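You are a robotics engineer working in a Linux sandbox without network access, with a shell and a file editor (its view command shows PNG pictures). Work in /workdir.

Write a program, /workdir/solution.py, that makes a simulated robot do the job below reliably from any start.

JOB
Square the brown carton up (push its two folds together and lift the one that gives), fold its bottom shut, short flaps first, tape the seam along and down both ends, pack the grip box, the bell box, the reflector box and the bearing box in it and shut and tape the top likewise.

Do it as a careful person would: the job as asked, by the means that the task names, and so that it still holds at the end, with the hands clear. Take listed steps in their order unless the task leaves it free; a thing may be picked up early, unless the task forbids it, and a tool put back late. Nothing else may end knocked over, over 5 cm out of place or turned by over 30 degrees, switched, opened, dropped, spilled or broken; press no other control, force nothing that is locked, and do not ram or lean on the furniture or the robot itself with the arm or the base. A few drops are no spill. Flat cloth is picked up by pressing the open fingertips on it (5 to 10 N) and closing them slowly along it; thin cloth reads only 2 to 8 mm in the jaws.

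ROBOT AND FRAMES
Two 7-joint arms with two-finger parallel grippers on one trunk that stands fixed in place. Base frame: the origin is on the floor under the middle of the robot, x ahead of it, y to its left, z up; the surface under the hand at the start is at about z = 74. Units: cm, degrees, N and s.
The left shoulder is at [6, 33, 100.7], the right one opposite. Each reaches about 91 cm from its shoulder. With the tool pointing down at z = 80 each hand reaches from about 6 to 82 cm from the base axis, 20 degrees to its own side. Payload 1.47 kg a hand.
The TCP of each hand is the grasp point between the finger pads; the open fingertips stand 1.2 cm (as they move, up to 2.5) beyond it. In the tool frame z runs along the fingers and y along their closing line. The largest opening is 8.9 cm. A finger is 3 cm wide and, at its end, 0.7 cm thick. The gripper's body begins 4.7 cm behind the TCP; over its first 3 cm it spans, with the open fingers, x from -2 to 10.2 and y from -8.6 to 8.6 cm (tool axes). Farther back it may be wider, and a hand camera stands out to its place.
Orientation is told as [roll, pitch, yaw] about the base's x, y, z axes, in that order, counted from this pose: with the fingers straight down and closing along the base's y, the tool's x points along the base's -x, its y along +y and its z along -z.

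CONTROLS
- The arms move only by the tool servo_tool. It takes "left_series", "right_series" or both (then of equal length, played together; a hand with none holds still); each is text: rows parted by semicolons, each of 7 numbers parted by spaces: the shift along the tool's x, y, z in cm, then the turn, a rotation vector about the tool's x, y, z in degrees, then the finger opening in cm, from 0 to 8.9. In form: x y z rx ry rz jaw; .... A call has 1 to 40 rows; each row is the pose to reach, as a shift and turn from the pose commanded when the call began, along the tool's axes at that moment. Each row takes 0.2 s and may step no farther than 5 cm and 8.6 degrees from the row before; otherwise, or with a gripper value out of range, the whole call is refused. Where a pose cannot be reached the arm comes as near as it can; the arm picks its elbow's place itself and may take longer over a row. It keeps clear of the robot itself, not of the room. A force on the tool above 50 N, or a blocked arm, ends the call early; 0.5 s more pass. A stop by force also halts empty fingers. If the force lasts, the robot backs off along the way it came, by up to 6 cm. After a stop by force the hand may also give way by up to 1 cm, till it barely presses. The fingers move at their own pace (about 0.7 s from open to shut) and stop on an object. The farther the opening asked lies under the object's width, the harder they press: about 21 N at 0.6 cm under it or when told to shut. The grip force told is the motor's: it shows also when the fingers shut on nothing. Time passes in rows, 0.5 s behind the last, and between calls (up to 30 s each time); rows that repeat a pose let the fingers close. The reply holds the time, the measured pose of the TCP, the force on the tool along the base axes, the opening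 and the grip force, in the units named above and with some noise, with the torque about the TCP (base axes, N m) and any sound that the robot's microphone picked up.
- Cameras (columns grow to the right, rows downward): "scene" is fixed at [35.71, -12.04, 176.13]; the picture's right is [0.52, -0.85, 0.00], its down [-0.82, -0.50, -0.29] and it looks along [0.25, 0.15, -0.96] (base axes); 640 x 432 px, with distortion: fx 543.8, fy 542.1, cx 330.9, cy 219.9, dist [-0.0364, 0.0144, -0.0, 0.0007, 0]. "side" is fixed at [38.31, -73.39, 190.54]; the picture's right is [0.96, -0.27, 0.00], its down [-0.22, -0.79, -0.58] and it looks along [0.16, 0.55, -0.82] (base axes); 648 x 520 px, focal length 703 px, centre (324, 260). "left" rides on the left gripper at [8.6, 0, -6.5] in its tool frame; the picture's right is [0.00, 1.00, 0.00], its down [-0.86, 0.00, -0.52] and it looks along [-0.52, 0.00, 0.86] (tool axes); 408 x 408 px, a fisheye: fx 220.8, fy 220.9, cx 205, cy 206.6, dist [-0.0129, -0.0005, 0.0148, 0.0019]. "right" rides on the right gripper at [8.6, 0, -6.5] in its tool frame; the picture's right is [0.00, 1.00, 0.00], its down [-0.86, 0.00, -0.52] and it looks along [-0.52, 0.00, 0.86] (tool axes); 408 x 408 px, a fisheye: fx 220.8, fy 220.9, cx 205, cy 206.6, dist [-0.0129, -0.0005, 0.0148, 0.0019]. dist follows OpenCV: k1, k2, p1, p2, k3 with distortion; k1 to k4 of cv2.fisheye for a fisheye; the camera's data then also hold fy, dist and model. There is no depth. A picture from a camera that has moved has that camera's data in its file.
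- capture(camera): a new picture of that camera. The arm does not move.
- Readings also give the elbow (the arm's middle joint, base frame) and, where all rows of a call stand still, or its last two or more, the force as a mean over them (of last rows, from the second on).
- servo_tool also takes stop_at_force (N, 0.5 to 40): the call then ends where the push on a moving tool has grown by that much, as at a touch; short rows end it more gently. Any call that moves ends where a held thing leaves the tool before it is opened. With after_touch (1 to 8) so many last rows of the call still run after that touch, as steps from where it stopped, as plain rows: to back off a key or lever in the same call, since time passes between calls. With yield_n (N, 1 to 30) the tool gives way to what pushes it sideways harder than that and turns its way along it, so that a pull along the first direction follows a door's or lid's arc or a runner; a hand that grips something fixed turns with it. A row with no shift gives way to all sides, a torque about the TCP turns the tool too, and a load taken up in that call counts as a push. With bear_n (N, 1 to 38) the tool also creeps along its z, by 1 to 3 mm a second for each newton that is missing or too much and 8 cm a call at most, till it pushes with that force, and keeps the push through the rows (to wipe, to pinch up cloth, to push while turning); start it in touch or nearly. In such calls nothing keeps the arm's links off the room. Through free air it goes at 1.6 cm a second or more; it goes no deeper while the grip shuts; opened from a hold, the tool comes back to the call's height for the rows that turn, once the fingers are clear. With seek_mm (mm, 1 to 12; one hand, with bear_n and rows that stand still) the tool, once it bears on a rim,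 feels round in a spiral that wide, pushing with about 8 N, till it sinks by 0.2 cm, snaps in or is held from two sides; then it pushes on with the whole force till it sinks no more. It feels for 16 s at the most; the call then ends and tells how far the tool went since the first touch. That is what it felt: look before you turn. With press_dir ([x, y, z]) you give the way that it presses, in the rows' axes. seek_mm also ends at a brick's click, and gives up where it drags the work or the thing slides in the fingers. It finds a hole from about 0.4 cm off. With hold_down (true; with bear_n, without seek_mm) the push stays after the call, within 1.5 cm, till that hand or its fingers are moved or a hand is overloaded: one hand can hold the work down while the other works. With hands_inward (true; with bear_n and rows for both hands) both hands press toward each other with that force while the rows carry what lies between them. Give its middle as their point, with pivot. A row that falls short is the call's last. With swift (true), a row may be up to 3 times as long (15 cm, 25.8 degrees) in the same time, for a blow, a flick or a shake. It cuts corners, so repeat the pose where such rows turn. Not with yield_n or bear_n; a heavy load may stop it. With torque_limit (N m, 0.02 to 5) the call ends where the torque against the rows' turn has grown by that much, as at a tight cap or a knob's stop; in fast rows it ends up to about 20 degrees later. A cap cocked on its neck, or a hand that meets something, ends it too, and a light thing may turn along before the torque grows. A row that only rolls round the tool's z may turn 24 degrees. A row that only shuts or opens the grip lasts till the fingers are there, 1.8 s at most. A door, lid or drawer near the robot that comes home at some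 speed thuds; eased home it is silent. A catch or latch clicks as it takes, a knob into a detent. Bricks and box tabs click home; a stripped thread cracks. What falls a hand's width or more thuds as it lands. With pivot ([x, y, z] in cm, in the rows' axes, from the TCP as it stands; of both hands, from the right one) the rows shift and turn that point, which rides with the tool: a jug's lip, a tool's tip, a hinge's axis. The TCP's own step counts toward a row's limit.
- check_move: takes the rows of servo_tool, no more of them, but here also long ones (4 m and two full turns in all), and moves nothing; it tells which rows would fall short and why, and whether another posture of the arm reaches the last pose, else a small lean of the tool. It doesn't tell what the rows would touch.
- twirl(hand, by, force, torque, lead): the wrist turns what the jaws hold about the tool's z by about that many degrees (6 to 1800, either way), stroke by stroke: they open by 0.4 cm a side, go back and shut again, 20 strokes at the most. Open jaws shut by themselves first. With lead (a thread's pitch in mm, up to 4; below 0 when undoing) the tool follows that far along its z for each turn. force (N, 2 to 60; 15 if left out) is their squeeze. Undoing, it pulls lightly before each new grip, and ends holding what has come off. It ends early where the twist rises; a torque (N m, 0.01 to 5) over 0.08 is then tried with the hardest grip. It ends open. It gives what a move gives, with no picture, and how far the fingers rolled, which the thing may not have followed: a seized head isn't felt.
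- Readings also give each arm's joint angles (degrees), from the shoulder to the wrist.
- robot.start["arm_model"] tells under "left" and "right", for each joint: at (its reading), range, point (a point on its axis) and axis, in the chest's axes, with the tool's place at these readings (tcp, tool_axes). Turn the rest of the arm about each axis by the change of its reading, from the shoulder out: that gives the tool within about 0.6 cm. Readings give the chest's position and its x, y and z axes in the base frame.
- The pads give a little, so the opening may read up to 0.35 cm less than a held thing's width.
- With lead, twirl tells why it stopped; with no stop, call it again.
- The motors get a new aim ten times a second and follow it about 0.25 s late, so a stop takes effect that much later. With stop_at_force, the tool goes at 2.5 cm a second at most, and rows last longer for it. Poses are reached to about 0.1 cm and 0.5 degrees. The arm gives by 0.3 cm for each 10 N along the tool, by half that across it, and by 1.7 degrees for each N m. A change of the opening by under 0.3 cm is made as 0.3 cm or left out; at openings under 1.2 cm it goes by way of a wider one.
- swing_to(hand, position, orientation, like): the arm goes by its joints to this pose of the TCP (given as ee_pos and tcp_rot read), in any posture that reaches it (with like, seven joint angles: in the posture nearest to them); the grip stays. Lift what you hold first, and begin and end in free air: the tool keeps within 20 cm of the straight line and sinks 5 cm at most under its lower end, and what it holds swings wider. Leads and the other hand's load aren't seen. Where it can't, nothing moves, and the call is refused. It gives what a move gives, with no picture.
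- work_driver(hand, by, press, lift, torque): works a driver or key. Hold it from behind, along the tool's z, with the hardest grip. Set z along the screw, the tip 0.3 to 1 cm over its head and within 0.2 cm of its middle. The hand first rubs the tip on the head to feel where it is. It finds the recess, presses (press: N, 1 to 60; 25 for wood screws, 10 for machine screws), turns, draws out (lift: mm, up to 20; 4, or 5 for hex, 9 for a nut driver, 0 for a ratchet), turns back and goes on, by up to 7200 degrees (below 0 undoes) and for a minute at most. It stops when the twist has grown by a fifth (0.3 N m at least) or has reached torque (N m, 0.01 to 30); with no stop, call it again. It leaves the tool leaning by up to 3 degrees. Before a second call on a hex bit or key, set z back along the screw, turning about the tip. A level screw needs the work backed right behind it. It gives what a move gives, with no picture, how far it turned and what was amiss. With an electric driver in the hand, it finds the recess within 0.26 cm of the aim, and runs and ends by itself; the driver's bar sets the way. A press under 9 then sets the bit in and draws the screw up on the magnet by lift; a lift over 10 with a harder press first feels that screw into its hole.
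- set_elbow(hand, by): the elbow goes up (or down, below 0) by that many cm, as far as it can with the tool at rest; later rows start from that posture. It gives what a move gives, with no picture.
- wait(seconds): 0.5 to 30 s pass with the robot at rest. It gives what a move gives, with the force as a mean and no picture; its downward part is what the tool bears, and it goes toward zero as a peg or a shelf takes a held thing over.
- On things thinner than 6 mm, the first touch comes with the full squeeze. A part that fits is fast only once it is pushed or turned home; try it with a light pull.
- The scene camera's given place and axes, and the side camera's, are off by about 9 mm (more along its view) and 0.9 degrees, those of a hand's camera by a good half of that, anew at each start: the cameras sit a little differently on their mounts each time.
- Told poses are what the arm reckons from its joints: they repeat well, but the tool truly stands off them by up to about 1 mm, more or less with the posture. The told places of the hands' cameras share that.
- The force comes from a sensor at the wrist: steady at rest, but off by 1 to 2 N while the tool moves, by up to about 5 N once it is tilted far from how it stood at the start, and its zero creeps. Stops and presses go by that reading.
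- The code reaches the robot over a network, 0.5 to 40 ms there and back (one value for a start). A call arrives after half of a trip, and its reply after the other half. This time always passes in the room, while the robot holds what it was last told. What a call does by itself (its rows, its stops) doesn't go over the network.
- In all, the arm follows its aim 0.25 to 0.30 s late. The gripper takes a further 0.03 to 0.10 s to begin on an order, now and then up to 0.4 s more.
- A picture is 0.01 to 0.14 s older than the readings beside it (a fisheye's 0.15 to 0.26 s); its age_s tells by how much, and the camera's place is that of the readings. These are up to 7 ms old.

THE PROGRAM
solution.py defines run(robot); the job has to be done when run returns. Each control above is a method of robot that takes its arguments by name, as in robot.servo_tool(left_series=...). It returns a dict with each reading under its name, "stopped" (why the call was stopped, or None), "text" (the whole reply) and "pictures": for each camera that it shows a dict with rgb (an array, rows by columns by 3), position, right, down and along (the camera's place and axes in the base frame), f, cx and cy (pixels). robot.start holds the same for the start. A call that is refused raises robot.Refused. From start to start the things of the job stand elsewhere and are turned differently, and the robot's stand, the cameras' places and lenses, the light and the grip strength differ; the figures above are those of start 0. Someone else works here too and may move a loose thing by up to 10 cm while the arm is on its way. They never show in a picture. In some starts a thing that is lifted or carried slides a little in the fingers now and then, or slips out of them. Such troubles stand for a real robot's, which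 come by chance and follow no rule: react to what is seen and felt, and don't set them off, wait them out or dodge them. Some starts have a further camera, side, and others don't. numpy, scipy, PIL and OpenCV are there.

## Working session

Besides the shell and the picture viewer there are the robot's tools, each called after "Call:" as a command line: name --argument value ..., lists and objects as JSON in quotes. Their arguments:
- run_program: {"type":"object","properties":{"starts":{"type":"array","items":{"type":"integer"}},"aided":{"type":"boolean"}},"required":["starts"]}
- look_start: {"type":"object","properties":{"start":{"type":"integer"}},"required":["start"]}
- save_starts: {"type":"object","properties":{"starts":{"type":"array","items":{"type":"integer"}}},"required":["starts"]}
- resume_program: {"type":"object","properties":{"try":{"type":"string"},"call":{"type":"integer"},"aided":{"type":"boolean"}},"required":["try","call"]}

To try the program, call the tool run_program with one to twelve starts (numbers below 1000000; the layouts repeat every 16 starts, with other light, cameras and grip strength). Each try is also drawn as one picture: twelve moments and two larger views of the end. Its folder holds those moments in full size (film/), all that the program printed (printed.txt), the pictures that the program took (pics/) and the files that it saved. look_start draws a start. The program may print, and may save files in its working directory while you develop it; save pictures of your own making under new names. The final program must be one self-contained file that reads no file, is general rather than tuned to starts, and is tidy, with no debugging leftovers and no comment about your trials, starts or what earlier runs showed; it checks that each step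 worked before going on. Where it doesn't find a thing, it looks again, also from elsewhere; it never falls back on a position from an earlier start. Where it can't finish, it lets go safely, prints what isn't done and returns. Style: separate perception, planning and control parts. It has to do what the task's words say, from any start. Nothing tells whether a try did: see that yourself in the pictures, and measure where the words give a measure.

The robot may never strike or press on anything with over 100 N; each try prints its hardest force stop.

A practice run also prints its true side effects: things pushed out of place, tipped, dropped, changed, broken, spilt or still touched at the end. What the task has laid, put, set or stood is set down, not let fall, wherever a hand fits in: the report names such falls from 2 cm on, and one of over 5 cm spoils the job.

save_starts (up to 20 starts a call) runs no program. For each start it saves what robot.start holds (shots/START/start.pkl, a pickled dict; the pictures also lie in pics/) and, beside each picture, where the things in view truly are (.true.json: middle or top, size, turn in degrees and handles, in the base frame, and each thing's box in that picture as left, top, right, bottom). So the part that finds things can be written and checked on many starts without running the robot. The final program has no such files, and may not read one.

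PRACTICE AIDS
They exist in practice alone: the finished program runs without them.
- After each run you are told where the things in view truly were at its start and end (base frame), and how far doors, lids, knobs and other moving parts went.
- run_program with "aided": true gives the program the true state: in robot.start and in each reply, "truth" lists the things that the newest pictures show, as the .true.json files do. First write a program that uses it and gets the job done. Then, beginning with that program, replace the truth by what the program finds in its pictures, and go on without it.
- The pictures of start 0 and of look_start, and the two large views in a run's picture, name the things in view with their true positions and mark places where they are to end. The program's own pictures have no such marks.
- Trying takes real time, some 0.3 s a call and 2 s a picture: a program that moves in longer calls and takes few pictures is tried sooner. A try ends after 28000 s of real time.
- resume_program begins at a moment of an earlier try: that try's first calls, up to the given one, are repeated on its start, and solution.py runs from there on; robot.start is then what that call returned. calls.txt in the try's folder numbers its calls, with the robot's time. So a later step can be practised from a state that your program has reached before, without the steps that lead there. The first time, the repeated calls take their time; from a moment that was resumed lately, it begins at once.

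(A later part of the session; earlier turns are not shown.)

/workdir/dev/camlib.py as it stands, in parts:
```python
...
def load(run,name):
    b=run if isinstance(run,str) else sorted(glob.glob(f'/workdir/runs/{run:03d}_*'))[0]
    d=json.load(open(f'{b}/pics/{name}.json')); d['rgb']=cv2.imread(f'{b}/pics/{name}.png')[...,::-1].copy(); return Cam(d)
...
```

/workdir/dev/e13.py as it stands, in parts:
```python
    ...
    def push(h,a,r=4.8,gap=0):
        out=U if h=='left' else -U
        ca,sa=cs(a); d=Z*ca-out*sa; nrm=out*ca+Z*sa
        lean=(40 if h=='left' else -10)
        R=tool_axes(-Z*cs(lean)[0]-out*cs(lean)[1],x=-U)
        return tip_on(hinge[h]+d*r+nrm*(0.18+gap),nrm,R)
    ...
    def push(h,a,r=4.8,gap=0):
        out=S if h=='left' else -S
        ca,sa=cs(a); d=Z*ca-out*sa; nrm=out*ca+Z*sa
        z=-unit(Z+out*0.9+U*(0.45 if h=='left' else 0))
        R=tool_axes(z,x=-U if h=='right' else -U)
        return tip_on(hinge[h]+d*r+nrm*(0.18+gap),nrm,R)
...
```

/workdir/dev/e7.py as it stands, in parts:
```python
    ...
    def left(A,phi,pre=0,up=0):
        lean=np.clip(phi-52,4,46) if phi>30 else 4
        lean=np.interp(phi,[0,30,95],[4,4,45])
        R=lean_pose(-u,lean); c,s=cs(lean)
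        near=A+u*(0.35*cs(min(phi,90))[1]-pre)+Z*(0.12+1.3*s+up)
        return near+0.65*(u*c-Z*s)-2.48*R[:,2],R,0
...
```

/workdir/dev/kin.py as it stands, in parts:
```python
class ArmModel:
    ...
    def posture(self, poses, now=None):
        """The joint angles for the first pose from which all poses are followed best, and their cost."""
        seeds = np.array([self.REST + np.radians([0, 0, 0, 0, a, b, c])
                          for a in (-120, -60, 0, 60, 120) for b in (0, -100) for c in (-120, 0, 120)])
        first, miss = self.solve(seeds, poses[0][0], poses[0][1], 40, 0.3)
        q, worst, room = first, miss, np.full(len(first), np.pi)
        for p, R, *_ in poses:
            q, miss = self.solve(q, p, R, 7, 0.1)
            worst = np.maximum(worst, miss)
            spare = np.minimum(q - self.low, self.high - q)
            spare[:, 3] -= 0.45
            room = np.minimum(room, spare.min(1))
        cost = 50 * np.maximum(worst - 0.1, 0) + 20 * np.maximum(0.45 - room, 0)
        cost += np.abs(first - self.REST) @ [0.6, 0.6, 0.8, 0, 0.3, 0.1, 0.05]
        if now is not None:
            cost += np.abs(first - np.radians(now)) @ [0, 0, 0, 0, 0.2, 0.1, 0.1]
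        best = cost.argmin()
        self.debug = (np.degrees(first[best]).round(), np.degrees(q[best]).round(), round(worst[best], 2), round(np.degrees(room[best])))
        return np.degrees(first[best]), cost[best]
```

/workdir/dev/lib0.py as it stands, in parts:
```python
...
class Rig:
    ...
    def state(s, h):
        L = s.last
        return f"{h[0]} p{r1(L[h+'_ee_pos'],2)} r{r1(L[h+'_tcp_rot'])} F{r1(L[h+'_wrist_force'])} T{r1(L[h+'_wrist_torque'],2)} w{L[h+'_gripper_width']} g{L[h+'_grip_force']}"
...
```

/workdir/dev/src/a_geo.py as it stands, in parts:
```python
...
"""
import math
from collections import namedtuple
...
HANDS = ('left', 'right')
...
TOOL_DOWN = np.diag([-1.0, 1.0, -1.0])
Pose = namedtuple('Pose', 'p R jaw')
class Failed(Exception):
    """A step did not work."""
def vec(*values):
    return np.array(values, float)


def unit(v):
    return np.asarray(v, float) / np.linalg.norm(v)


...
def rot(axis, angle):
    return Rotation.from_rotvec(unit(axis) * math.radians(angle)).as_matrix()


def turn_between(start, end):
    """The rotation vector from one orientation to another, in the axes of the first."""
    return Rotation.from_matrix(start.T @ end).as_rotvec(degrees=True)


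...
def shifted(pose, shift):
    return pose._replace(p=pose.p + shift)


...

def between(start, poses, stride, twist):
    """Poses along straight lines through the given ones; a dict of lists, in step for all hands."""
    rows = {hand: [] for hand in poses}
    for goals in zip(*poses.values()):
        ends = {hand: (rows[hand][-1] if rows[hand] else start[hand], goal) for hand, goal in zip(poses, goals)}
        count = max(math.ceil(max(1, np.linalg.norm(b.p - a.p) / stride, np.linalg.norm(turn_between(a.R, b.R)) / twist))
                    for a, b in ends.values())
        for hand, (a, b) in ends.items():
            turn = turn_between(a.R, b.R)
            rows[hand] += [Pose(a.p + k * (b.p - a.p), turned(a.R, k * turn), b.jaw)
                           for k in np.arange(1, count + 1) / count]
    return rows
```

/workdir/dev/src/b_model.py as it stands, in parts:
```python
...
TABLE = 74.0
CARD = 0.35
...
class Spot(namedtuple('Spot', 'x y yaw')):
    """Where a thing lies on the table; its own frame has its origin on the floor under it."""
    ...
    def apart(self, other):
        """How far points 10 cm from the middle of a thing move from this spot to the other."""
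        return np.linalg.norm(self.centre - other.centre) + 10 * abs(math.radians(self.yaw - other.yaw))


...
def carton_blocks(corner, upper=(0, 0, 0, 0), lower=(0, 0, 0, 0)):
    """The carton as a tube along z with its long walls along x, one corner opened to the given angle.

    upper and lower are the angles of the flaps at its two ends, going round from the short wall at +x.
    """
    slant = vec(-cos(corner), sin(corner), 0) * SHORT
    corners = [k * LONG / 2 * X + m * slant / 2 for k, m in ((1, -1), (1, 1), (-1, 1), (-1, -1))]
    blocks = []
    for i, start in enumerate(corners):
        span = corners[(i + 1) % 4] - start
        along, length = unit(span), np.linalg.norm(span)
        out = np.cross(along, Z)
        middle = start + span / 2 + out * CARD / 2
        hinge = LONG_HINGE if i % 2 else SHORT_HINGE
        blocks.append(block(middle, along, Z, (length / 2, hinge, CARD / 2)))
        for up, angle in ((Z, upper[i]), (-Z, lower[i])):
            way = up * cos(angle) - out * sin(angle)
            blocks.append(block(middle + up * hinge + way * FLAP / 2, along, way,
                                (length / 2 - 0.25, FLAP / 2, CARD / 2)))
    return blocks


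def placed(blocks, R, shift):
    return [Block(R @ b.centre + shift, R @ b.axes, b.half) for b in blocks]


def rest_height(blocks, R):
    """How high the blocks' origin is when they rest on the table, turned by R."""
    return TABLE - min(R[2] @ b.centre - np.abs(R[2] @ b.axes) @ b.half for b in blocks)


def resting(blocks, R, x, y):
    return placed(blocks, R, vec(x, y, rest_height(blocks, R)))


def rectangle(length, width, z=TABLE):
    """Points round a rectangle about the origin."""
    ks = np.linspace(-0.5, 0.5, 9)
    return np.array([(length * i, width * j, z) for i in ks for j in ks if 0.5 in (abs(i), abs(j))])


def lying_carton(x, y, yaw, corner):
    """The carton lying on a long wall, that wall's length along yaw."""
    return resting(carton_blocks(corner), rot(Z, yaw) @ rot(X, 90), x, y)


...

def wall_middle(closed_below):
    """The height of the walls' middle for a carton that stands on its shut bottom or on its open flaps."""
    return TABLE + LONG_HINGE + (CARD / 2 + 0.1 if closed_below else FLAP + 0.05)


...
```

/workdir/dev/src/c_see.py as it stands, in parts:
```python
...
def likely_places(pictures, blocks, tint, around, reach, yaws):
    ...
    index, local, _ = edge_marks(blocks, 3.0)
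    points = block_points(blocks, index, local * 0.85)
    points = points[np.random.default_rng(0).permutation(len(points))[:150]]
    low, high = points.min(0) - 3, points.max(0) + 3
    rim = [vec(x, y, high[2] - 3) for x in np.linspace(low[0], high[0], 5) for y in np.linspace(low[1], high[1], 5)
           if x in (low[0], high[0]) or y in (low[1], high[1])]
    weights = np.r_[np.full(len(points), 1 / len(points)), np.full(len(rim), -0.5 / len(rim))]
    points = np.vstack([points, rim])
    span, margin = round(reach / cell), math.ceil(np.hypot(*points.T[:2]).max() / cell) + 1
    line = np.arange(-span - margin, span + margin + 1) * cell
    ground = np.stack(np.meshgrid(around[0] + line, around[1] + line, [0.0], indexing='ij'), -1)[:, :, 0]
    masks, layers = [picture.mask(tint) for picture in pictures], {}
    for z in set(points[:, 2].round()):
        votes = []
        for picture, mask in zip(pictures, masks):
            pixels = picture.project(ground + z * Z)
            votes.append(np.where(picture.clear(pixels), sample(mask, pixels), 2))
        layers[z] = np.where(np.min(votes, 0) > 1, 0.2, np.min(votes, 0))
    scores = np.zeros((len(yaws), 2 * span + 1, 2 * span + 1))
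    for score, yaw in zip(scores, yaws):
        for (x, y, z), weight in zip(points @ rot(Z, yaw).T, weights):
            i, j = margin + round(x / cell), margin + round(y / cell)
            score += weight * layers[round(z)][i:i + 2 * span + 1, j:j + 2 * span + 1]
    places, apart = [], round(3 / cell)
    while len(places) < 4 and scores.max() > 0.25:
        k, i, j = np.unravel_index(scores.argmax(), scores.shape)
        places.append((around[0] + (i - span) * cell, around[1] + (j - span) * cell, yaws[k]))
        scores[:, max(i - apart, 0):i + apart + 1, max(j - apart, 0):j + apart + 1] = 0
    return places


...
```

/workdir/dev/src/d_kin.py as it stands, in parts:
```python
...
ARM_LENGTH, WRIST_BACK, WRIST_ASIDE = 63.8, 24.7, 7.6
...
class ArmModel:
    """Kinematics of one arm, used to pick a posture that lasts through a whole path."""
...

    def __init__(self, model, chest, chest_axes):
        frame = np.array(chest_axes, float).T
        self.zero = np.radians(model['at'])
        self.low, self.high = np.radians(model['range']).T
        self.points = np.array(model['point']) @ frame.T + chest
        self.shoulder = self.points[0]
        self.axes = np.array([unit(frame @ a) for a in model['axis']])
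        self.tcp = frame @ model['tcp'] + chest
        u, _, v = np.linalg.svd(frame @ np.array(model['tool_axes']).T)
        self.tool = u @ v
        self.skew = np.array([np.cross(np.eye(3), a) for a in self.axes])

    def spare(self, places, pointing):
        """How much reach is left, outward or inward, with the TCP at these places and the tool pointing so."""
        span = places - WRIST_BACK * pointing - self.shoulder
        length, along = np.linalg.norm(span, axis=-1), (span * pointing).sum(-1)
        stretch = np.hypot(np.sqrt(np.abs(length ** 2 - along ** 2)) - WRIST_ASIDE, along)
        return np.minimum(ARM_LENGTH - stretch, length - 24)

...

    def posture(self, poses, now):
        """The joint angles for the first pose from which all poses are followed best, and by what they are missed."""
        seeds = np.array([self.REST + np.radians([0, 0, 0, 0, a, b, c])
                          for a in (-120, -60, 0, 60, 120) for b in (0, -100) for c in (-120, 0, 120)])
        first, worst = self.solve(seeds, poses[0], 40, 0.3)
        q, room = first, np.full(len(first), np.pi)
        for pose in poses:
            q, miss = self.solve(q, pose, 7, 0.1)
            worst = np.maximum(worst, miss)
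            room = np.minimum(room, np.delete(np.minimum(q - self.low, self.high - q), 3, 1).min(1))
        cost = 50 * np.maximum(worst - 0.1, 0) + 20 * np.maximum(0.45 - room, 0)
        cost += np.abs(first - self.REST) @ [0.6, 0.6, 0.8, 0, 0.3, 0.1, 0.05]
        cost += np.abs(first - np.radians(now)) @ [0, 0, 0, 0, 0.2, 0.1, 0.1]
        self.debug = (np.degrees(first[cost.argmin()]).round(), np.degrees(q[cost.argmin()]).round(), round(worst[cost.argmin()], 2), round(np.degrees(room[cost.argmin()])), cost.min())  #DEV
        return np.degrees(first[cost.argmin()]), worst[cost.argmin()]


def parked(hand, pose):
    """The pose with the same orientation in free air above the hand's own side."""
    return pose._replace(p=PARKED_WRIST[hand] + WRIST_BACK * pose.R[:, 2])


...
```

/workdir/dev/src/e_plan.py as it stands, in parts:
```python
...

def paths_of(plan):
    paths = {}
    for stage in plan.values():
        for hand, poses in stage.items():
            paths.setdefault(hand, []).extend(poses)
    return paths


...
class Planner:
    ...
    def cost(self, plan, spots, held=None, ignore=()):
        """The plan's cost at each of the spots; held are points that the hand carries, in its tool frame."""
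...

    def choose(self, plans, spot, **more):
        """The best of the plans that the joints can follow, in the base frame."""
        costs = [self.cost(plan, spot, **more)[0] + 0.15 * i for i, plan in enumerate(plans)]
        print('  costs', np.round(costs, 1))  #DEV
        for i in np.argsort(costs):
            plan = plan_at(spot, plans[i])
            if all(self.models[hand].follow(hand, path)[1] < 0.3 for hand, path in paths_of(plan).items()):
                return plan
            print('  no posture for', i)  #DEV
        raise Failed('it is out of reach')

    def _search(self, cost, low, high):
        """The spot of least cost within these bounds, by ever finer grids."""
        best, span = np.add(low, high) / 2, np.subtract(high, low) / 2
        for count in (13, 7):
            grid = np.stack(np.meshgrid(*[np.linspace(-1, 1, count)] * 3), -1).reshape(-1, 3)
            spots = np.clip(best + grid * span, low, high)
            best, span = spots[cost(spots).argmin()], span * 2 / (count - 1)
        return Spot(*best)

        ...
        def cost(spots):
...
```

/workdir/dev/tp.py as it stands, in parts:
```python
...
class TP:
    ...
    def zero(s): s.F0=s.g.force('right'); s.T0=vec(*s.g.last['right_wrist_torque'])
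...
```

View /workdir/start0/pics/000_side.png

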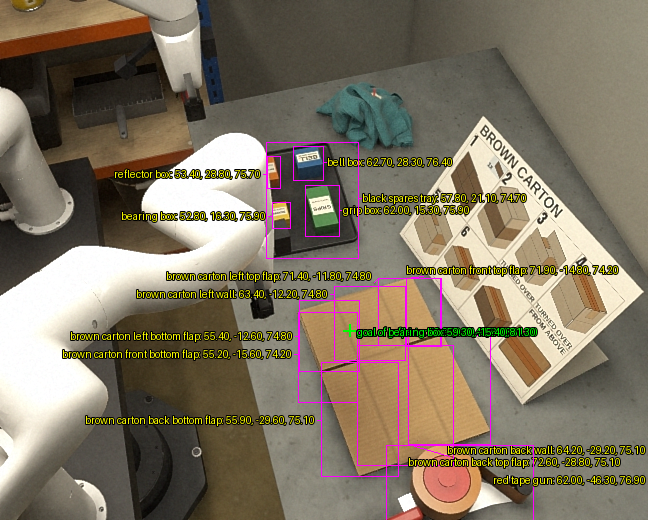

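```bash
cd /workdir/dev; sed -n 60,200p ex.py; cat tp.py; cat e11.py; cat e13.py; ls ../runs; nproc; free -g
```

```text
    """centre, U (to left wall), W (to back wall), V (to top)"""
    g.look(*look); P=[];Q=[]
    for k,l in LOC.items():
        t=g.truth.get('brown carton '+k)
        if t and t['t']>=g.last['clock']-0.01: P.append(l); Q.append(t['pivot'])
    P=np.array(P,float);Q=np.array(Q,float)
    r,e=Rot.align_vectors(Q-Q.mean(0),P-P.mean(0)); M=r.as_matrix()
    c=Q.mean(0)-M@P.mean(0)
    print('  pose',r1(c,2),'U',r1(M[:,0],2),'V',r1(M[:,2],2),'n',len(P),'e %.2f'%e)
    return c,M[:,0],M[:,1],M[:,2]
def palm(P,n,d,tilt,W,cam=1):
    """open fingertips on a wall at P (outward normal n); hand leans by tilt toward in-plane direction d"""
    c,s=cs(tilt); z=-(n*c+d*s); x=cam*(d*c-n*s)
    R=tool_axes(z,x=x)
    edge=1.5*np.sign(s)*cam if abs(tilt)>1e-6 else 0
    return P-tiplen(W)*R[:,2]-edge*R[:,0],R,W
PARK={'left':vec(36,36,130),'right':vec(36,-42,130)}
def park_pose(h,R): return PARK[h]+24.7*R[:,2],R
def park(g,*hs,rise=0):
    P={}
    for h in hs:
        p,R=g.cmd[h]; P[h]=g.line(h,[(p+rise*Z,),park_pose(h,R)],4,8)
    g.play(P)
def enter(g,h,path,jaw=None):
    """from park: turn to the path's first orientation in a posture that lasts"""
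    p,R=park_pose(h,path[0][1])
    if jaw is not None and abs(jaw-g.jaw[h])>0.2: g.move(h,jaw=jaw)
    goto(g,h,p,R,then=path)
def chk(r):
    if r['stopped'] or 'out of reach' in r['text']: print('!!',r['stopped'] or [l for l in r['text'].split('\n') if 'reach' in l])
    return r
def tip_on(P,n,R,jaw=0):
    """closed (or open) fingertip centred over P, touching the plane with normal n"""
    hw=0.65 if jaw<0.5 else jaw/2+0.7
    L=2.48 if jaw<0.5 else tiplen(jaw)
    return P+n*(1.5*abs(R[:,0]@n)+hw*abs(R[:,1]@n))-L*R[:,2],R,jaw
def tv(g,name,key='pivot'): return vec(*g.truth['brown carton '+name][key])
def fl(g): return ' '.join(f"{k}={g.truth['brown carton '+n]['now']:.0f}" for k,n in (('LB','left bottom flap'),('RB','right bottom flap'),('FB','front bottom flap'),('BB','back bottom flap'),('LW','left wall'),('FT','front top flap'),('BT','back top flap')) if 'brown carton '+n in g.truth)+' '+str(g.truth['brown carton inside']['top'])+str(g.truth['brown carton inside']['yaw'])
def gun_true(g):
    """gun origin, ex from truth"""
    t=g.truth['red tape gun']; return t
def heard(g): return [l for l in g.last['text'].split('\n') if l and not l.startswith(('left_','right_','chest','clock','stops so')) and 'joints allow' not in l]
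GAM=25; GEX=4.6
class TP:
    def __init__(s,g,c,U):
        s.g=g; s.U=U; s.S=np.cross(U,Z); s.top=c+Z*5.1; s.Q=rot(Y,GAM); s.RG=vec(23.1-GEX,3.3,0.2); s.RO=s.Q.T@s.RG; s.zero()
    def zero(s): s.F0=s.g.force('right'); s.T0=vec(*s.g.last['right_wrist_torque'])
    def gp(s,a,b,theta,side=0):
        R=tool_axes(s.S,x=-s.U*cs(theta)[0]-Z*cs(theta)[1])@s.Q; return s.top+a*s.U+b*Z+side*s.S-R@s.RO,R,0
    def hold(s,tpos,up):
        R=tool_axes(-Z*cs(50)[0]-s.U*cs(50)[1],x=-s.U)
        return tip_on(s.top+s.U*tpos+Z*up,Z,R,5.5)
    def rep(s,tag):
        g=s.g; p,R=g.pose('right'); q=p+R@s.RO-s.top; B=np.array([s.U,s.S,Z])
        print(tag,'rol',r1(B@q,2),'Fr',r1(B@(g.force('right')-s.F0)),'T',round((vec(*g.last['right_wrist_torque'])-s.T0)@s.S,2),'w',g.last['right_gripper_width'],'Fl',r1(g.force('left')[2]),*heard(g))
    def r(s,pts,**k):
        g=s.g; p,R=g.cmd['left']
        return chk(g.play({'right':g.line('right',pts,**k),'left':[(p,R,g.jaw['left'])]}))
    def l(s,pts,**k):
        g=s.g; p,R=g.cmd['right']
        return chk(g.play({'left':g.line('left',pts,**k),'right':[(p,R,g.jaw['right'])]}))
def run(robot):
    g = Rig(robot); g.verbose=False
    g.look('scene','side')
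    hinge={'left':tv(g,'left bottom flap'),'right':tv(g,'right bottom flap')}
    U=unit((hinge['left']-hinge['right'])*[1,1,0]); print(hinge,U)
    def push(h,a,r=4.8,gap=0):
        out=U if h=='left' else -U
        ca,sa=cs(a); d=Z*ca-out*sa; nrm=out*ca+Z*sa
        lean=(40 if h=='left' else -10)
        R=tool_axes(-Z*cs(lean)[0]-out*cs(lean)[1],x=-U)
        return tip_on(hinge[h]+d*r+nrm*(0.18+gap),nrm,R)
    for h in HANDS: enter(g,h,[push(h,0,10.5,1.5)]+[push(h,a) for a in (0,45,90,130)],0)
    chk(g.both([push('left',0,10.5,1.5),push('left',0,4.8,1.5)],[push('right',0,10.5,1.5),push('right',0,4.8,1.5)],step=3)); print(fr(g))
    f0={h:g.force(h) for h in HANDS}
    prev=-10
    def go(a,w=0.5):
        nonlocal prev
        ks=np.linspace(prev,a,max(3,int(abs(a-prev)/5)))[1:]; prev=a
        chk(g.play({h:g.line(h,[push(h,k) for k in ks]+[push(h,a)]*2) for h in HANDS}))
        ca,sa=cs(a); o=[]
        for h in HANDS:
            out=U if h=='left' else -U; F=g.force(h)-f0[h]
            o.append(f"n{F@(out*ca+Z*sa):.1f} r{F@(Z*ca-out*sa):.1f}")
        print(a,*o,fl(g))
    g.look('side','scene')
    for a in (0,15,30,60,30,15,60,90,60,30,90): go(a)
    g.wait(15); go(90)
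    for a in (60,40,90,125,90,70,50,125): go(a)
    g.look('side','scene')
    g.wait(15)
    for a in (125,90,70,50): go(a)
    g.both([(g.cmd['left'][0]+8*Z,)],[(g.cmd['right'][0]+8*Z,)]); park(g,'left','right')
    true_pose(g); g.flaps()
def shorts(g):
    g.look('scene','side')
    hinge={'left':tv(g,'left bottom flap'),'right':tv(g,'right bottom flap')}
    U=unit((hinge['left']-hinge['right'])*[1,1,0]); print(hinge,U)
    def push(h,a,r=4.8,gap=0):
        out=U if h=='left' else -U
        ca,sa=cs(a); d=Z*ca-out*sa; nrm=out*ca+Z*sa
        lean=(40 if h=='left' else -10)
        R=tool_axes(-Z*cs(lean)[0]-out*cs(lean)[1],x=-U)
        return tip_on(hinge[h]+d*r+nrm*(0.18+gap),nrm,R)
    for h in HANDS: enter(g,h,[push(h,0,10.5,1.5)]+[push(h,a) for a in (0,45,90,130)],0)
    chk(g.both([push('left',0,10.5,1.5),push('left',0,4.8,1.5)],[push('right',0,10.5,1.5),push('right',0,4.8,1.5)],step=3)); print(fr(g))
    f0={h:g.force(h) for h in HANDS}
    prev=-10
    def go(a,w=0.5):
        nonlocal prev
        ks=np.linspace(prev,a,max(3,int(abs(a-prev)/5)))[1:]; prev=a
        chk(g.play({h:g.line(h,[push(h,k) for k in ks]+[push(h,a)]*2) for h in HANDS}))
        ca,sa=cs(a); o=[]
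        for h in HANDS:
            out=U if h=='left' else -U; F=g.force(h)-f0[h]
            o.append(f"n{F@(out*ca+Z*sa):.1f} r{F@(Z*ca-out*sa):.1f}")
        print(a,*o,fl(g))
    g.look('side','scene')
    for a in (0,60,100,130,143): go(a)
    g.look('side','scene')
    g.wait(15)
    for a in (143,100,80,65): go(a)
    go(143); g.wait(30)
    for a in (143,100,80,65): go(a)
    g.both([(g.cmd['left'][0]+8*Z,)],[(g.cmd['right'][0]+8*Z,)]); park(g,'left','right')
    true_pose(g); g.flaps()
def run(robot):
    g = Rig(robot); g.verbose=False
    shorts(g)
    c,U,Wd,V=true_pose(g); U=unit(U*[1,1,0]); S=np.cross(U,Z)
    print(U,S)
    hinge={'left':tv(g,'back bottom flap'),'right':tv(g,'front bottom flap')}
    def push(h,a,r=4.8,gap=0):
        out=S if h=='left' else -S
        ca,sa=cs(a); d=Z*ca-out*sa; nrm=out*ca+Z*sa
        z=-unit(Z+out*0.9+U*(0.45 if h=='left' else 0))
        R=tool_axes(z,x=-U if h=='right' else -U)
        return tip_on(hinge[h]+d*r+nrm*(0.18+gap),nrm,R)
    for h in HANDS: enter(g,h,[push(h,0,10.5,3)]+[push(h,a) for a in (0,45,90)],0)
    chk(g.both([push('left',0,10.5,3),push('left',0,4.8,1.5)],[push('right',0,10.5,3),push('right',0,4.8,1.5)],step=3)); print(fr(g))
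    f0={h:g.force(h) for h in HANDS}
    prev=-10
    def go(a,w=0.5):
        nonlocal prev
        ks=np.linspace(prev,a,max(3,int(abs(a-prev)/5)))[1:]; prev=a
        chk(g.play({h:g.line(h,[push(h,k) for k in ks]+[push(h,a)]*2) for h in HANDS}))
        ca,sa=cs(a); o=[]
        for h in HANDS:
            out=S if h=='left' else -S; F=g.force(h)-f0[h]
            o.append(f"n{F@(out*ca+Z*sa):.1f} r{F@(Z*ca-out*sa):.1f}")
        print(a,*o,fl(g))
        return max(abs(g.force(h)-f0[h]).max() for h in HANDS)
    g.look('side','scene')
    for a in (0,10,20,30,45,60,75,90,94):
        if go(a)>12 and a<80: go(-15); return
    g.look('side','scene','left','right')
    g.wait(20)
    for a in (70,50,35): go(a)
    g.both([(g.cmd['left'][0]+8*Z,)],[(g.cmd['right'][0]+8*Z,)]); park(g,'left','right')
    true_pose(g); g.flaps()
002_start0
003_start0
004_start14
005_start14
006_start14
007_start14
008_start0
009_start0
010_start0
011_start0
012_start0
013_start14
014_start14
015_start14
016_start14
017_start14
018_start14
019_start14
020_start14
021_start14
022_start14
023_start14
024_start14
025_start14
026_start14
027_start14
028_start14
029_start7
030_start7
031_start10
031_start4
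031_start5
031_start8
032_start4
2
               total        used        free      shared  buff/cache   available
Mem:               3           0           3           0           0           3
Swap:              0           0           0
```

```bash
cd /workdir; cat runs/027*/printed.txt | head -80; cat runs/028*/printed.txt | head -60; ls shots | head -30
```

```text
POSTURE right 6.0 (array([-12., -31.,  -3., 137.,   5.,  50., -15.]), array([ -2., -23.,   4., 140.,  86.,  49.,  40.]), np.float64(0.0), 12)
[2] 278.8 swing  r p[46.44, -42.39, 107.62] r[-0.1, 24.8, 178.2] F[-0.1, 0.5, -0.3] T[-0.04, -0.02, -0.07] w4.95 g0.2 [-11.3, -31.1, -3.6, 136.3, 4.7, 50.6, -15.3] 
r p[55.69, -52.88, 77.1] r[0.0, 24.9, 178.1] F[0.1, -0.6, 0.1] T[-0.01, -0.02, -0.08] w2.2 g19.7
r p[59.47, -56.21, 87.09] r[-56.5, -14.6, 148.8] F[-0.6, 1.7, -3.8] T[-0.13, 0.21, -0.16] w2.2 g20.1
r p[72.14, -26.66, 113.67] r[-12.5, -64.5, 78.4] F[-1.1, 1.4, -4.0] T[-0.01, 0.0, -0.23] w2.2 g20.5 [-15.0, 22.1, 4.5, 82.2, 66.5, 70.8, 76.8]
centre in gun axes [ 4.65928803 -1.8124794   0.24910526] handle [-4.74295526 -0.08107845  0.24062778]
[14] 299.4 swing  l p[53.41, 28.62, 114.07] r[0.2, 49.8, 157.1] F[0.2, 0.0, -0.3] T[-0.03, -0.01, -0.01] w5.48 g0.0 [-0.7, -30.3, 1.8, 137.3, 36.6, 30.2, -46.6] 
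in -11.2 rol [-11.53, -0.06, -4.96] Fr [-2.1, -0.1, 0.0] T -0.42 w 2.2 Fl 15.2
in -10.8 rol [-11.35, -0.15, -5.06] Fr [-3.1, -0.5, 0.1] T -0.64 w 2.2 Fl 15.1
in -10.5 rol [-11.23, -0.17, -5.01] Fr [-4.5, 0.3, -0.3] T -0.83 w 2.24 Fl 15.3
in -10.2 rol [-11.07, -0.13, -4.97] Fr [-5.3, 0.2, -0.3] T -0.98 w 2.29 Fl 15.4
in -9.9 rol [-10.81, -0.09, -4.95] Fr [-5.5, 0.5, 0.1] T -1.03 w 2.31 Fl 15.2
  up -4.5 rol [-10.74, -0.14, -4.53] Fr [-5.2, 0.1, -0.4] T -0.98 w 2.31 Fl 15.2 heard: rip
  up -4.0 rol [-10.67, -0.2, -4.04] Fr [-5.2, -0.1, 0.2] T -0.88 w 2.31 Fl 15.3
  up -3.5 rol [-10.65, -0.19, -3.51] Fr [-4.5, -0.1, -0.1] T -0.9 w 2.31 Fl 15.1 heard: rip
  up -3.0 rol [-10.67, -0.19, -3.03] Fr [-4.9, 0.1, -0.5] T -0.94 w 2.31 Fl 15.3
  up -2.5 rol [-10.66, -0.1, -2.53] Fr [-5.1, -0.2, -0.4] T -0.86 w 2.31 Fl 15.3
  up -2.0 rol [-10.66, -0.16, -2.05] Fr [-5.2, 0.1, -0.4] T -0.96 w 2.31 Fl 15.2
  up -1.5 rol [-10.63, -0.15, -1.51] Fr [-5.2, 0.3, -0.2] T -0.95 w 2.31 Fl 15.3 heard: rip
  up -1.0 rol [-10.63, -0.15, -1.05] Fr [-4.7, -0.3, -0.2] T -0.93 w 2.31 Fl 15.3
corner -9.9 -0.4 rol [-10.62, -0.14, -0.45] Fr [-4.6, -0.2, 0.2] T -0.9 w 2.35 Fl 15.2
corner -9.9 0.2 rol [-10.42, -0.05, 0.37] Fr [-3.3, -0.2, 2.4] T -0.56 w 2.31 Fl 15.1 heard: rip
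corner -9.9 0.6 rol [-10.35, -0.03, 0.73] Fr [-3.3, -0.2, 2.8] T -0.65 w 2.24 Fl 15.1
corner -9.7 0.8 rol [-10.11, -0.03, 1.0] Fr [-3.0, -0.1, 2.5] T -0.55 w 2.24 Fl 15.1
corner -9.0 0.9 rol [-8.95, 0.18, 1.28] Fr [-0.9, 0.1, 7.2] T -0.03 w 2.2 Fl 14.9
corner -3.0 0.9 rol [-3.01, 0.04, 1.28] Fr [-1.1, 0.2, 7.5] T -0.04 w 2.2 Fl 14.9 heard: rip, rip
left off rol [-3.06, 0.09, 1.26] Fr [0.2, 0.4, 7.6] T 0.2 w 2.2 Fl -0.3
top 0.0 0.7 65 rol [-0.59, 0.05, 1.2] Fr [-0.4, -0.3, 7.5] T -0.42 w 2.2 Fl -0.3 heard: rip
top 4.0 0.4 50 rol [3.41, 0.03, 1.04] Fr [0.0, -0.4, 7.4] T -0.61 w 2.24 Fl -0.3 heard: rip, rip
top 8.5 0.2 40 rol [7.91, 0.11, 0.9] Fr [-0.3, -0.4, 7.0] T -0.76 w 2.24 Fl -0.2 heard: rip, rip
[1.0, -55.8, 23.2, 167.8, 115.1, 39.3, 17.4]
40 every row is in reach
30 every row is in reach
20 every row is in reach
over rol [7.92, 0.11, 0.88] Fr [-0.0, 0.2, 7.1] T -0.79 w 2.24 Fl 0.1
held rol [7.9, 0.09, 0.89] Fr [-0.3, 0.3, 6.9] T -0.78 w 2.24 Fl 7.7
last 9.5 0.3 35 rol [9.03, 0.05, 0.82] Fr [-0.1, -0.1, 6.9] T -0.85 w 2.24 Fl 7.8 heard: rip
last 10.2 0.3 30 rol [9.72, -0.02, 0.76] Fr [-0.4, -0.1, 6.5] T -0.81 w 2.29 Fl 7.7
last 10.5 0.1 27 rol [10.02, -0.04, 0.67] Fr [-0.1, 0.2, 6.8] T -0.89 w 2.29 Fl 7.6
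last 10.7 -0.3 25 rol [10.24, 0.09, 0.35] Fr [-0.1, 0.2, 7.0] T -1.04 w 2.31 Fl 7.8
last 10.8 -0.8 22 rol [10.27, 0.11, -0.02] Fr [0.6, 0.7, 7.8] T -1.04 w 2.4 Fl 7.7
last 10.8 -1.5 20 rol [10.4, 0.16, -0.72] Fr [0.4, 0.8, 7.5] T -1.11 w 2.55 Fl 7.6
last 10.8 -2.5 20 rol [10.28, 0.26, -1.65] Fr [-0.4, 0.7, 7.2] T -1.15 w 2.73 Fl 7.6
last 10.8 -3.5 20 rol [10.33, 0.25, -2.57] Fr [0.6, 0.5, 7.9] T -1.23 w 2.93 Fl 7.7
last 10.8 -4.5 20 rol [10.29, 0.35, -3.5] Fr [0.4, 0.8, 8.2] T -1.28 w 3.12 Fl 7.7 heard: rip
last 10.8 -5.2 20 rol [10.25, 0.38, -4.13] Fr [0.7, 1.4, 8.5] T -1.4 w 3.28 Fl 7.7
[36.6, -46.1, 0.2, 181.6, 169.0, 39.4, -66.2]
!! ["right hand out of reach, approached as far as the arm can: row 4 (row 4: the arm would meet the robot's body; short by 1.0 cm and 1.0 degrees)"]
off rol [12.63, -0.03, -4.19] Fr [0.3, 0.5, 5.1] T -0.74 w 3.32 Fl 7.7 right hand out of reach, approached as far as the arm can: row 4 (row 4: the arm would meet the robot's body; short by 1.0 cm and 1.0 degrees)
!! ["right hand out of reach, approached as far as the arm can: row 1 (row 1: the arm would meet the robot's body; short by 1.9 cm and 2.0 degrees)"]
away rol [12.65, -0.01, -4.2] Fr [0.6, 0.3, 4.7] T -0.65 w 3.32 Fl 7.7 right hand out of reach, approached as far as the arm can: row 1 (row 1: the arm would meet the robot's body; short by 1.9 cm and 2.0 degrees)
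0
1
10
11
12
13
14
15
2
3
4
5
6
7
8
9
```

```bash
cd /workdir; python - <<'E'
import json,glob,numpy as np
for s in range(16):
    T={}
    for f in glob.glob(f'shots/{s}/pics/*.true.json'):
        d=json.load(open(f)); d=d if isinstance(d,list) else d.get('things',d)
        for t in d: T[t['name']]=t
    if s==0: print(list(T)); print(T['black spares tray'],T['grip box'],T['red tape gun'])
    g=lambda n:(T[n].get('centre') or T[n].get('top')) if n in T else None
    print(s,[ (k.replace('brown carton ','')[:9],np.round(g(k)[1:],1).tolist()) for k in T if 'wall' in k], 'gun', g('red tape gun'), T.get('red tape gun',{}).get('yaw'))
E
grep -rh "stopped in row\|as much as\|left the tool" runs/*/printed.txt | cut -c1-330 | sort | uniq | head -8; cat runs/027*/calls.txt | head -5; ls runs/027*; ls -la --time-style=full-iso runs/031_start4 runs/031_start5 | head -30
```

```text
['grip box', 'brown carton inside', 'bell box', 'reflector box', 'bearing box', 'brown carton left bottom flap', 'brown carton front bottom flap', 'brown carton back bottom flap', 'brown carton left wall', 'black spares tray', 'brown carton back wall', 'brown carton left top flap', 'brown carton front top flap', 'brown carton back top flap', 'red tape gun']
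{'name': 'black spares tray', 'centre': [57.8, 21.1, 74.7], 'size': [21.0, 28.0, 1.4], 'yaw': 177.0, 'tilt': 0, 'foot_top_z': [74.0, 75.4], 'box': [133, 166, 276, 254]} {'name': 'grip box', 'centre': [62.0, 15.3, 75.9], 'size': [4.8, 10.4, 3.0], 'yaw': 177.0, 'tilt': 0, 'foot_top_z': [74.4, 77.4], 'box': [152, 219, 201, 246]} {'name': 'red tape gun', 'centre': [62.0, -46.3, 76.9], 'size': [30.7, 12.5, 5.8], 'yaw': 7.0, 'tilt': 0, 'foot_top_z': [74.0, 79.8], 'handles': [[53.0, -49.2, 76.9]], 'box': [-36, 178, 19, 270]}
0 [('left wall', [-12.2, 74.8]), ('back wall', [-29.2, 75.1])] gun [62.0, -46.3, 76.9] 7.0
1 [('back wall', [-31.4, 75.1]), ('right wal', [-34.5, 74.4]), ('left wall', [-14.6, 74.8])] gun None None
2 [('left wall', [-1.4, 74.8])] gun None None
3 [('back wall', [-23.6, 75.1]), ('left wall', [-6.6, 74.8])] gun None None
4 [('left wall', [-14.8, 74.8]), ('back wall', [-31.8, 75.1]), ('right wal', [-34.8, 74.4])] gun None None
5 [('back wall', [-20.1, 75.1]), ('left wall', [-3.3, 74.8])] gun [59.6, -38.9, 76.9] 22.0
6 [('left wall', [-16.3, 74.8]), ('back wall', [-33.3, 75.1]), ('right wal', [-36.3, 74.4])] gun None None
7 [('back wall', [-34.0, 75.1]), ('right wal', [-36.5, 74.4]), ('left wall', [-19.9, 74.8])] gun None None
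8 [('back wall', [-18.7, 75.1]), ('left wall', [-3.6, 74.8])] gun None None
9 [('left wall', [-12.6, 74.8]), ('back wall', [-29.4, 75.1])] gun [62.6, -54.9, 76.9] 26.0
10 [('left wall', [-11.7, 74.8]), ('back wall', [-27.0, 75.1])] gun None None
11 [('back wall', [-17.8, 75.1]), ('left wall', [-1.4, 74.8])] gun None None
12 [('back wall', [-28.5, 75.1]), ('left wall', [-11.6, 74.8])] gun [66.1, -50.4, 76.9] -13.0
13 [('back wall', [-15.8, 75.1]), ('left wall', [0.6, 74.8])] gun [65.5, -43.2, 76.9] 9.0
14 [('left wall', [-10.0, 74.8]), ('back wall', [-27.0, 75.1]), ('right wal', [-30.0, 74.4])] gun None None
15 [('back wall', [-31.5, 75.1]), ('right wal', [-34.4, 74.4]), ('left wall', [-14.9, 74.8])] gun None None
       stopped in row 18 (left hand): the force on the tool changed by as much as was asked; the commanded pose now lies on the row's line, as far along as the tool got
       stopped in row 18 (right hand): the force on the tool changed by as much as was asked; the commanded pose now lies on the row's line, as far along as the tool got
       stopped in row 21 (right hand): the force on the tool changed by as much as was asked; the commanded pose now lies on the row's line, as far along as the tool got
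       stops so far: 1, the hardest at 58 N / stopped in row 5 (right hand): the force on the tool passed its limit at 58 N (the readings are from after the stop); the commanded pose is now the measured one
       stops so far: 2, the hardest at 58 N / stopped in row 3 (right hand): the force on the tool passed its limit at 54 N (the readings are from after the stop); the commanded pose is now the measured one
!! stopped in row 4 (right hand): the force on the tool passed its limit at 52 N (the readings are from after the stop); the commanded pose is now the measured one
!! stopped in row 7 (right hand): the force on the tool passed its limit at 55 N (the readings are from after the stop); the commanded pose is now the measured one
[15] 29.5 arc70 r p[58.84, -34.2, 89.2] r[22.1, -0.6, -0.5] F[0.2, -1.5, 1.7] T[0.0, 0.02, 0.01] w4.75 g3.3 e1.37 | l p[59.13, -6.31, 76.35] r[-31.3, -0.1, 0.8] F[-0.7, 1.5, 0.7] T[0.05, 0.0, -0.03] w0.0 g16.1 e1.78 stopped in row 5 (right hand): the held thing left the tool; the commanded pose is now the measured one
1 1.4 s servo_tool
2 5.9 s swing_to
3 9.3 s swing_to
4 11.8 s servo_tool
5 13.4 s servo_tool
calls.txt
film
film.png
pics
printed.txt
solution.py
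runs/031_start4:
total 5972
drwxr-xr-x  4 agent agent    4096 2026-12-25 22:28:00.307242816 +0000 .
drwxr-xr-x 36 agent agent    4096 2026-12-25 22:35:33.975264504 +0000 ..
-rw-r--r--  1 agent agent     399 1970-01-01 00:00:00.000000000 +0000 calls.txt
drwxr-xr-x  2 agent agent    4096 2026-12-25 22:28:00.299242816 +0000 film
-rw-r--r--  1 agent agent 1204340 1970-01-01 00:00:00.000000000 +0000 film.png
drwxr-xr-x  2 agent agent    4096 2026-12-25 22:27:53.531313023 +0000 pics
-rw-r--r--  1 agent agent      41 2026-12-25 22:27:53.535242492 +0000 printed.txt
-rw-r--r--  1 agent agent   13627 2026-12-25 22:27:20.211918214 +0000 solution.py
-rw-r--r--  1 agent agent 4863532 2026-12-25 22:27:53.540650557 +0000 survey.pkl

runs/031_start5:
total 6044
drwxr-xr-x  4 agent agent    4096 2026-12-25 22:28:00.279242815 +0000 .
drwxr-xr-x 36 agent agent    4096 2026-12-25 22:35:33.975264504 +0000 ..
-rw-r--r--  1 agent agent     399 1970-01-01 00:00:00.000000000 +0000 calls.txt
drwxr-xr-x  2 agent agent    4096 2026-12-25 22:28:00.271242814 +0000 film
-rw-r--r--  1 agent agent 1282990 1970-01-01 00:00:00.000000000 +0000 film.png
drwxr-xr-x  2 agent agent    4096 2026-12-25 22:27:53.900023103 +0000 pics
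-rw-r--r--  1 agent agent      41 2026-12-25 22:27:53.903242510 +0000 printed.txt
-rw-r--r--  1 agent agent   13627 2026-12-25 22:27:21.573451523 +0000 solution.py
-rw-r--r--  1 agent agent 4860995 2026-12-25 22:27:53.908788766 +0000 survey.pkl
```

```bash
cd /workdir/dev/src; cp -r ../src ../src_ctx4; python - <<'E'
import re
def sub(f,a,b,n=1):
    s=open(f).read(); assert a in s,(f,a); open(f,'w').write(s.replace(a,b) if n==0 else s.replace(a,b,n))
# ---- model
s=open('b_model.py').read()
a=s.index('def resting('); b=s.index('def rectangle(')
s=s[:a]+s[b:]
a=s.index('def lying_carton('); b=s.index('def wall_middle(')
s=s[:a]+'''class Carton(namedtuple('Carton', 'x y yaw corner right_flap left_flap short_flaps lower_flaps attitude')):
    """The carton as it rests on the table: its spot, the angles of its corner and flaps, and which way up it is.

    The two long flaps and the short flaps named are those at its upper end.
    """

    @property
    def spot(self):
        return Spot(*self[:3])

    @property
    def middle(self):
        return wall_middle(self.lower_flaps > 0)

    def at(self, spot):
        return self._replace(**spot._asdict())

    def with_flaps(self, short, long):
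        return self._replace(short_flaps=short, right_flap=long, left_flap=long)

    def blocks(self):
        upper = self.short_flaps, self.right_flap, self.short_flaps, self.left_flap
        blocks, R = carton_blocks(self.corner, upper, (self.lower_flaps,) * 4), rot(Z, self.yaw) @ self.attitude
        return placed(blocks, R, vec(self.x, self.y, rest_height(blocks, R)))

    def shape(self, *values):
        """Its blocks with other values in its first fields."""
        return Carton(*values, *self[len(values):]).blocks()


LYING, STANDING = rot(X, 90), np.eye(3)
FLAT_CARTON = Carton(0, 0, 90, 2, 0, 0, 0, 0, LYING)


'''+s[b:]
open('b_model.py','w').write(s)
# ---- kin
sub('d_kin.py','''    def __init__(self, model, chest, chest_axes):
        frame = np.array(chest_axes, float).T
''','''    def __init__(self, hand, start):
        model, chest, frame = start['arm_model'][hand], vec(*start['chest position']), np.transpose(start['chest axes'])
        self.hand = hand
''')
s=open('d_kin.py').read()
a=s.index('    def posture('); b=s.index('        seeds = ')
s=s[:a]+'''    def posture(self, path, now=None):
        """The joint angles at the parking place from which the path is followed best, and by what it is missed."""
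        start = {self.hand: parked(self.hand, path[0])}
        poses = between(start, {self.hand: [start[self.hand], *thinned(path, 5, 15)]}, 8, 20)[self.hand]
'''+s[b:]
s=s.replace('''        cost += np.abs(first - np.radians(now)) @ [0, 0, 0, 0, 0.2, 0.1, 0.1]
''','''        if now is not None:
            cost += np.abs(first - np.radians(now)) @ [0, 0, 0, 0, 0.2, 0.1, 0.1]
''')
open('d_kin.py','w').write(s)
s=open('a_geo.py').read()
a=s.index('def between(')
s=s[:a]+'''def span(a, b, stride, twist):
    """How many steps of this length and this turn lie between two poses."""
    return max(np.linalg.norm(b.p - a.p) / stride, np.linalg.norm(turn_between(a.R, b.R)) / twist)


def thinned(poses, stride, twist):
    """The first pose, the last, and between them those that are about a step apart."""
    kept = [poses[0]]
    for pose, following in zip(poses[1:], poses[2:]):
        if span(kept[-1], following, stride, twist) > 1:
            kept.append(pose)
    return kept + [poses[-1]]


'''+s[a:]
s=s.replace('''        count = max(math.ceil(max(1, np.linalg.norm(b.p - a.p) / stride, np.linalg.norm(turn_between(a.R, b.R)) / twist))
                    for a, b in ends.values())
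''','''        count = max(1, *(math.ceil(span(a, b, stride, twist)) for a, b in ends.values()))
''')
open('a_geo.py','w').write(s)
sub('d_kin.py','''        span = places - WRIST_BACK * pointing - self.shoulder
        length, along = np.linalg.norm(span, axis=-1), (span * pointing).sum(-1)''','''        wrist = places - WRIST_BACK * pointing - self.shoulder
        length, along = np.linalg.norm(wrist, axis=-1), (wrist * pointing).sum(-1)''')
sub('b_model.py','''        span = corners[(i + 1) % 4] - start
        along, length = unit(span), np.linalg.norm(span)
        out = np.cross(along, Z)
        middle = start + span / 2 + out * CARD / 2''','''        wall = corners[(i + 1) % 4] - start
        along, length = unit(wall), np.linalg.norm(wall)
        out = np.cross(along, Z)
        middle = start + wall / 2 + out * CARD / 2''')
sub('c_see.py','''    span, margin = round(reach / cell), math.ceil(np.hypot(*points.T[:2]).max() / cell) + 1
    line = np.arange(-span - margin, span + margin + 1) * cell''','''    half, margin = round(reach / cell), math.ceil(np.hypot(*points.T[:2]).max() / cell) + 1
    line = np.arange(-half - margin, half + margin + 1) * cell''')
sub('c_see.py','2 * span + 1','2 * half + 1',0)
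sub('c_see.py','(i - span) * cell, around[1] + (j - span) * cell','(i - half) * cell, around[1] + (j - half) * cell')
sub('e_plan.py','''        best, span = np.add(low, high) / 2, np.subtract(high, low) / 2''','''        best, half = np.add(low, high) / 2, np.subtract(high, low) / 2''')
sub('e_plan.py','''            spots = np.clip(best + grid * span, low, high)
            best, span = spots[cost(spots).argmin()], span * 2 / (count - 1)''','''            spots = np.clip(best + grid * half, low, high)
            best, half = spots[cost(spots).argmin()], half * 2 / (count - 1)''')
sub('e_plan.py','''    def choose(self, plans, spot, **more):
        """The best of the plans that the joints can follow, in the base frame."""''','''    def can_follow(self, *plans):
        return all(self.models[hand].posture(path)[1] < 0.3 for hand, path in paths_of(*plans).items())

    def choose(self, plans, spot, then=(), **more):
        """The best of the plans, in the base frame, that the joints can follow along with the plans after it."""''')
sub('e_plan.py','''            if all(self.models[hand].follow(hand, path)[1] < 0.3 for hand, path in paths_of(plan).items()):''','''            if self.can_follow(plan, *then):''')
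sub('e_plan.py','''def paths_of(plan):
    paths = {}
    for stage in plan.values():
        for hand, poses in stage.items():
            paths.setdefault(hand, []).extend(poses)
    return paths
''','''def paths_of(*plans):
    paths = {}
    for plan in plans:
        for stage in plan.values():
            for hand, poses in stage.items():
                paths.setdefault(hand, []).extend(poses)
    return paths


def offset(stage, shifts):
    return {hand: [shifted(pose, shifts[hand]) for pose in poses] for hand, poses in stage.items()}
''')
E
cat > f_rig.py <<'E'


# ======================================================================================
# Control: moving the arms
# ======================================================================================

GIVE = 0.08


class Arms:
    """Moves the two hands through poses given in the base frame and keeps their latest readings."""

    def __init__(self, robot):
        self.robot, self.state = robot, robot.start
        self.models = {hand: ArmModel(hand, robot.start) for hand in HANDS}
        self.aim = {hand: self.pose(hand) for hand in HANDS}
        self.zero = {hand: self.force(hand) for hand in HANDS}
        self.sounds = []

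    def pose(self, hand):
        R = Rotation.from_euler('xyz', self.state[hand + '_tcp_rot'], degrees=True).as_matrix() @ TOOL_DOWN
        return Pose(vec(*self.state[hand + '_ee_pos']), R, min(8.8, max(0.0, self.width(hand))))

    def width(self, hand):
        return self.state[hand + '_gripper_width']

    def force(self, hand):
        return vec(*self.state[hand + '_wrist_force'])

    def tare(self, *hands):
        self.zero.update({hand: self.force(hand) for hand in hands})

    def load(self, hand):
        """The force on a hand since it was last tared."""
        return self.force(hand) - self.zero[hand]

    def _take(self, reply):
        self.state = reply
        for line in reply['text'].splitlines():
            if line.startswith('heard:'):
                self.sounds += [word.strip() for word in line[len('heard:'):].split(',')]

    def _call(self, rows, touch):
        """One servo_tool call; a hand without rows is told to keep its aim, and so its push."""
        count = max(map(len, rows.values()))
        series = {}
        for hand, start in self.aim.items():
            numbers = [(*(start.R.T @ (row.p - start.p)), *turn_between(start.R, row.R), row.jaw)
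                       for row in rows.get(hand, [start] * count)]
            series[hand + '_series'] = '; '.join(' '.join(f'{v:.4f}' for v in row) for row in numbers)
        self._take(self.robot.servo_tool(**series, **({'stop_at_force': touch} if touch else {})))
        short = [line for line in self.state['text'].splitlines() if 'out of reach' in line]
        why = self.state['stopped'] or (short[0] if short else None)
        self.aim.update({hand: path[-1] for hand, path in rows.items()})
        if why:
            print('    stop:', why[:200])  #DEV
            self.aim = {hand: self.pose(hand)._replace(jaw=aim.jaw) for hand, aim in self.aim.items()}
        return why

    def move(self, stride=3.0, twist=7.0, rest=0, touch=None, **poses):
        """Moves each named hand in straight lines through its poses, then rests for some rows.

        With touch, it stops where the push has grown by so many newtons and returns True.
        """
        poses = {hand: [path] if isinstance(path, Pose) else list(path) for hand, path in poses.items()}
        rows = {hand: path + path[-1:] * rest for hand, path in between(self.aim, poses, stride, twist).items()}
        while any(rows.values()):
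            part = {hand: path[:40] for hand, path in rows.items()}
            why = self._call(part, touch)
            if why and 'as much as was asked' in why:
                return True
            if why and 'left the tool' not in why:
                raise Failed(why)
            done = max(1, int(re.search(r'row (\d+)', why)[1])) if why else 40
            rows = {hand: path[done:] for hand, path in rows.items()}
            if why:
                rows = between(self.aim, {hand: path or part[hand][-1:] for hand, path in rows.items()}, stride, twist)
        return False

    def feel_in(self, stage, touch=6.0):
        """Goes through a stage in which nothing ought to be met."""
        if self.move(stride=1.0, rest=1, touch=touch, **stage):
            raise Failed('a hand met something on its way in')

    def press(self, force, ways, limit, give=GIVE):
        """Moves each hand along its way until it pushes with that force; gives the shift of each."""
        gone = dict.fromkeys(ways, 0.0)
        for _ in range(12):
            lack = {hand: force + self.load(hand) @ way for hand, way in ways.items()}
            print('    press', force, np.round(list(lack.values()), 1), np.round(list(gone.values()), 2))  #DEV
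            if max(map(abs, lack.values())) < 0.8 + 0.08 * force:
                return {hand: gone[hand] * way for hand, way in ways.items()}
            step = {hand: np.clip(lack[hand] * give, -0.6, 0.6) for hand in ways}
            gone = {hand: gone[hand] + step[hand] for hand in ways}
            if max(map(abs, gone.values())) > limit:
                break
            self.move(0.3, rest=3, **{hand: shifted(self.aim[hand], step[hand] * way) for hand, way in ways.items()})
        raise Failed('the hands do not feel what they should press on')

    def grip(self, **jaws):
        self.move(rest=4, **{hand: self.aim[hand]._replace(jaw=jaw) for hand, jaw in jaws.items()})

    def wait(self, seconds):
        """Lets time pass; both hands keep their push."""
        self.move(rest=round(seconds / 0.2), **self.aim)

    def park(self, hands=HANDS):
        goals = {hand: parked(hand, self.aim[hand]) for hand in hands}
        if any(span(self.aim[hand], goal, 2, 8) > 1 for hand, goal in goals.items()):
            self.move(4.5, 8, **goals)

    def turn_for(self, hand, path):
        """Turns a parked hand to the path's first orientation, in a posture that lasts through the path."""
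        first = parked(hand, path[0])
        joints, _ = self.models[hand].posture(path, self.state[hand + '_joint angles'])
        if self.models[hand].debug[-1] > 7: print('    POSTURE', hand, self.models[hand].debug)  #DEV
        angles = Rotation.from_matrix(first.R @ TOOL_DOWN.T).as_euler('xyz', degrees=True)
        try:
            self._take(self.robot.swing_to(hand=hand, position=first.p.round(3).tolist(),
                                           orientation=angles.round(3).tolist(), like=joints.round(1).tolist()))
        except self.robot.Refused as refusal:
            print('    SWING REFUSED', refusal)  #DEV
            self.move(4.5, 8, **{hand: first})
        else:
            reached = self.pose(hand) if self.state['stopped'] else first
            self.aim[hand] = reached._replace(jaw=self.aim[hand].jaw)

    def enter(self, paths, busy=()):
        """Brings the hands to the start of their paths by way of the parking places; busy hands stay."""
        self.park([hand for hand in HANDS if hand not in busy])
        for hand, path in paths.items():
            self.turn_for(hand, path)
        self.move(4.5, 8, rest=2, **{hand: path[0] for hand, path in paths.items()})

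    def withdraw(self, hands=HANDS):
        """Draws empty hands back along their fingers and up, wherever they were left."""
        low = [hand for hand in hands if self.aim[hand].p[2] < TABLE + 27]
        for shift in (lambda aim: -2.5 * aim.R[:, 2], lambda aim: Z * max(0, TABLE + 28 - aim.p[2])):
            for hand in low:
                with contextlib.suppress(Failed):
                    self.move(1.5, touch=15, **{hand: shifted(self.aim[hand], shift(self.aim[hand]))})
        for hand in hands:
            with contextlib.suppress(Failed):
                self.park([hand])
E
sed -i 's/^import math$/import contextlib\nimport math\nimport re/' a_geo.py
```

```text
(no output)
```

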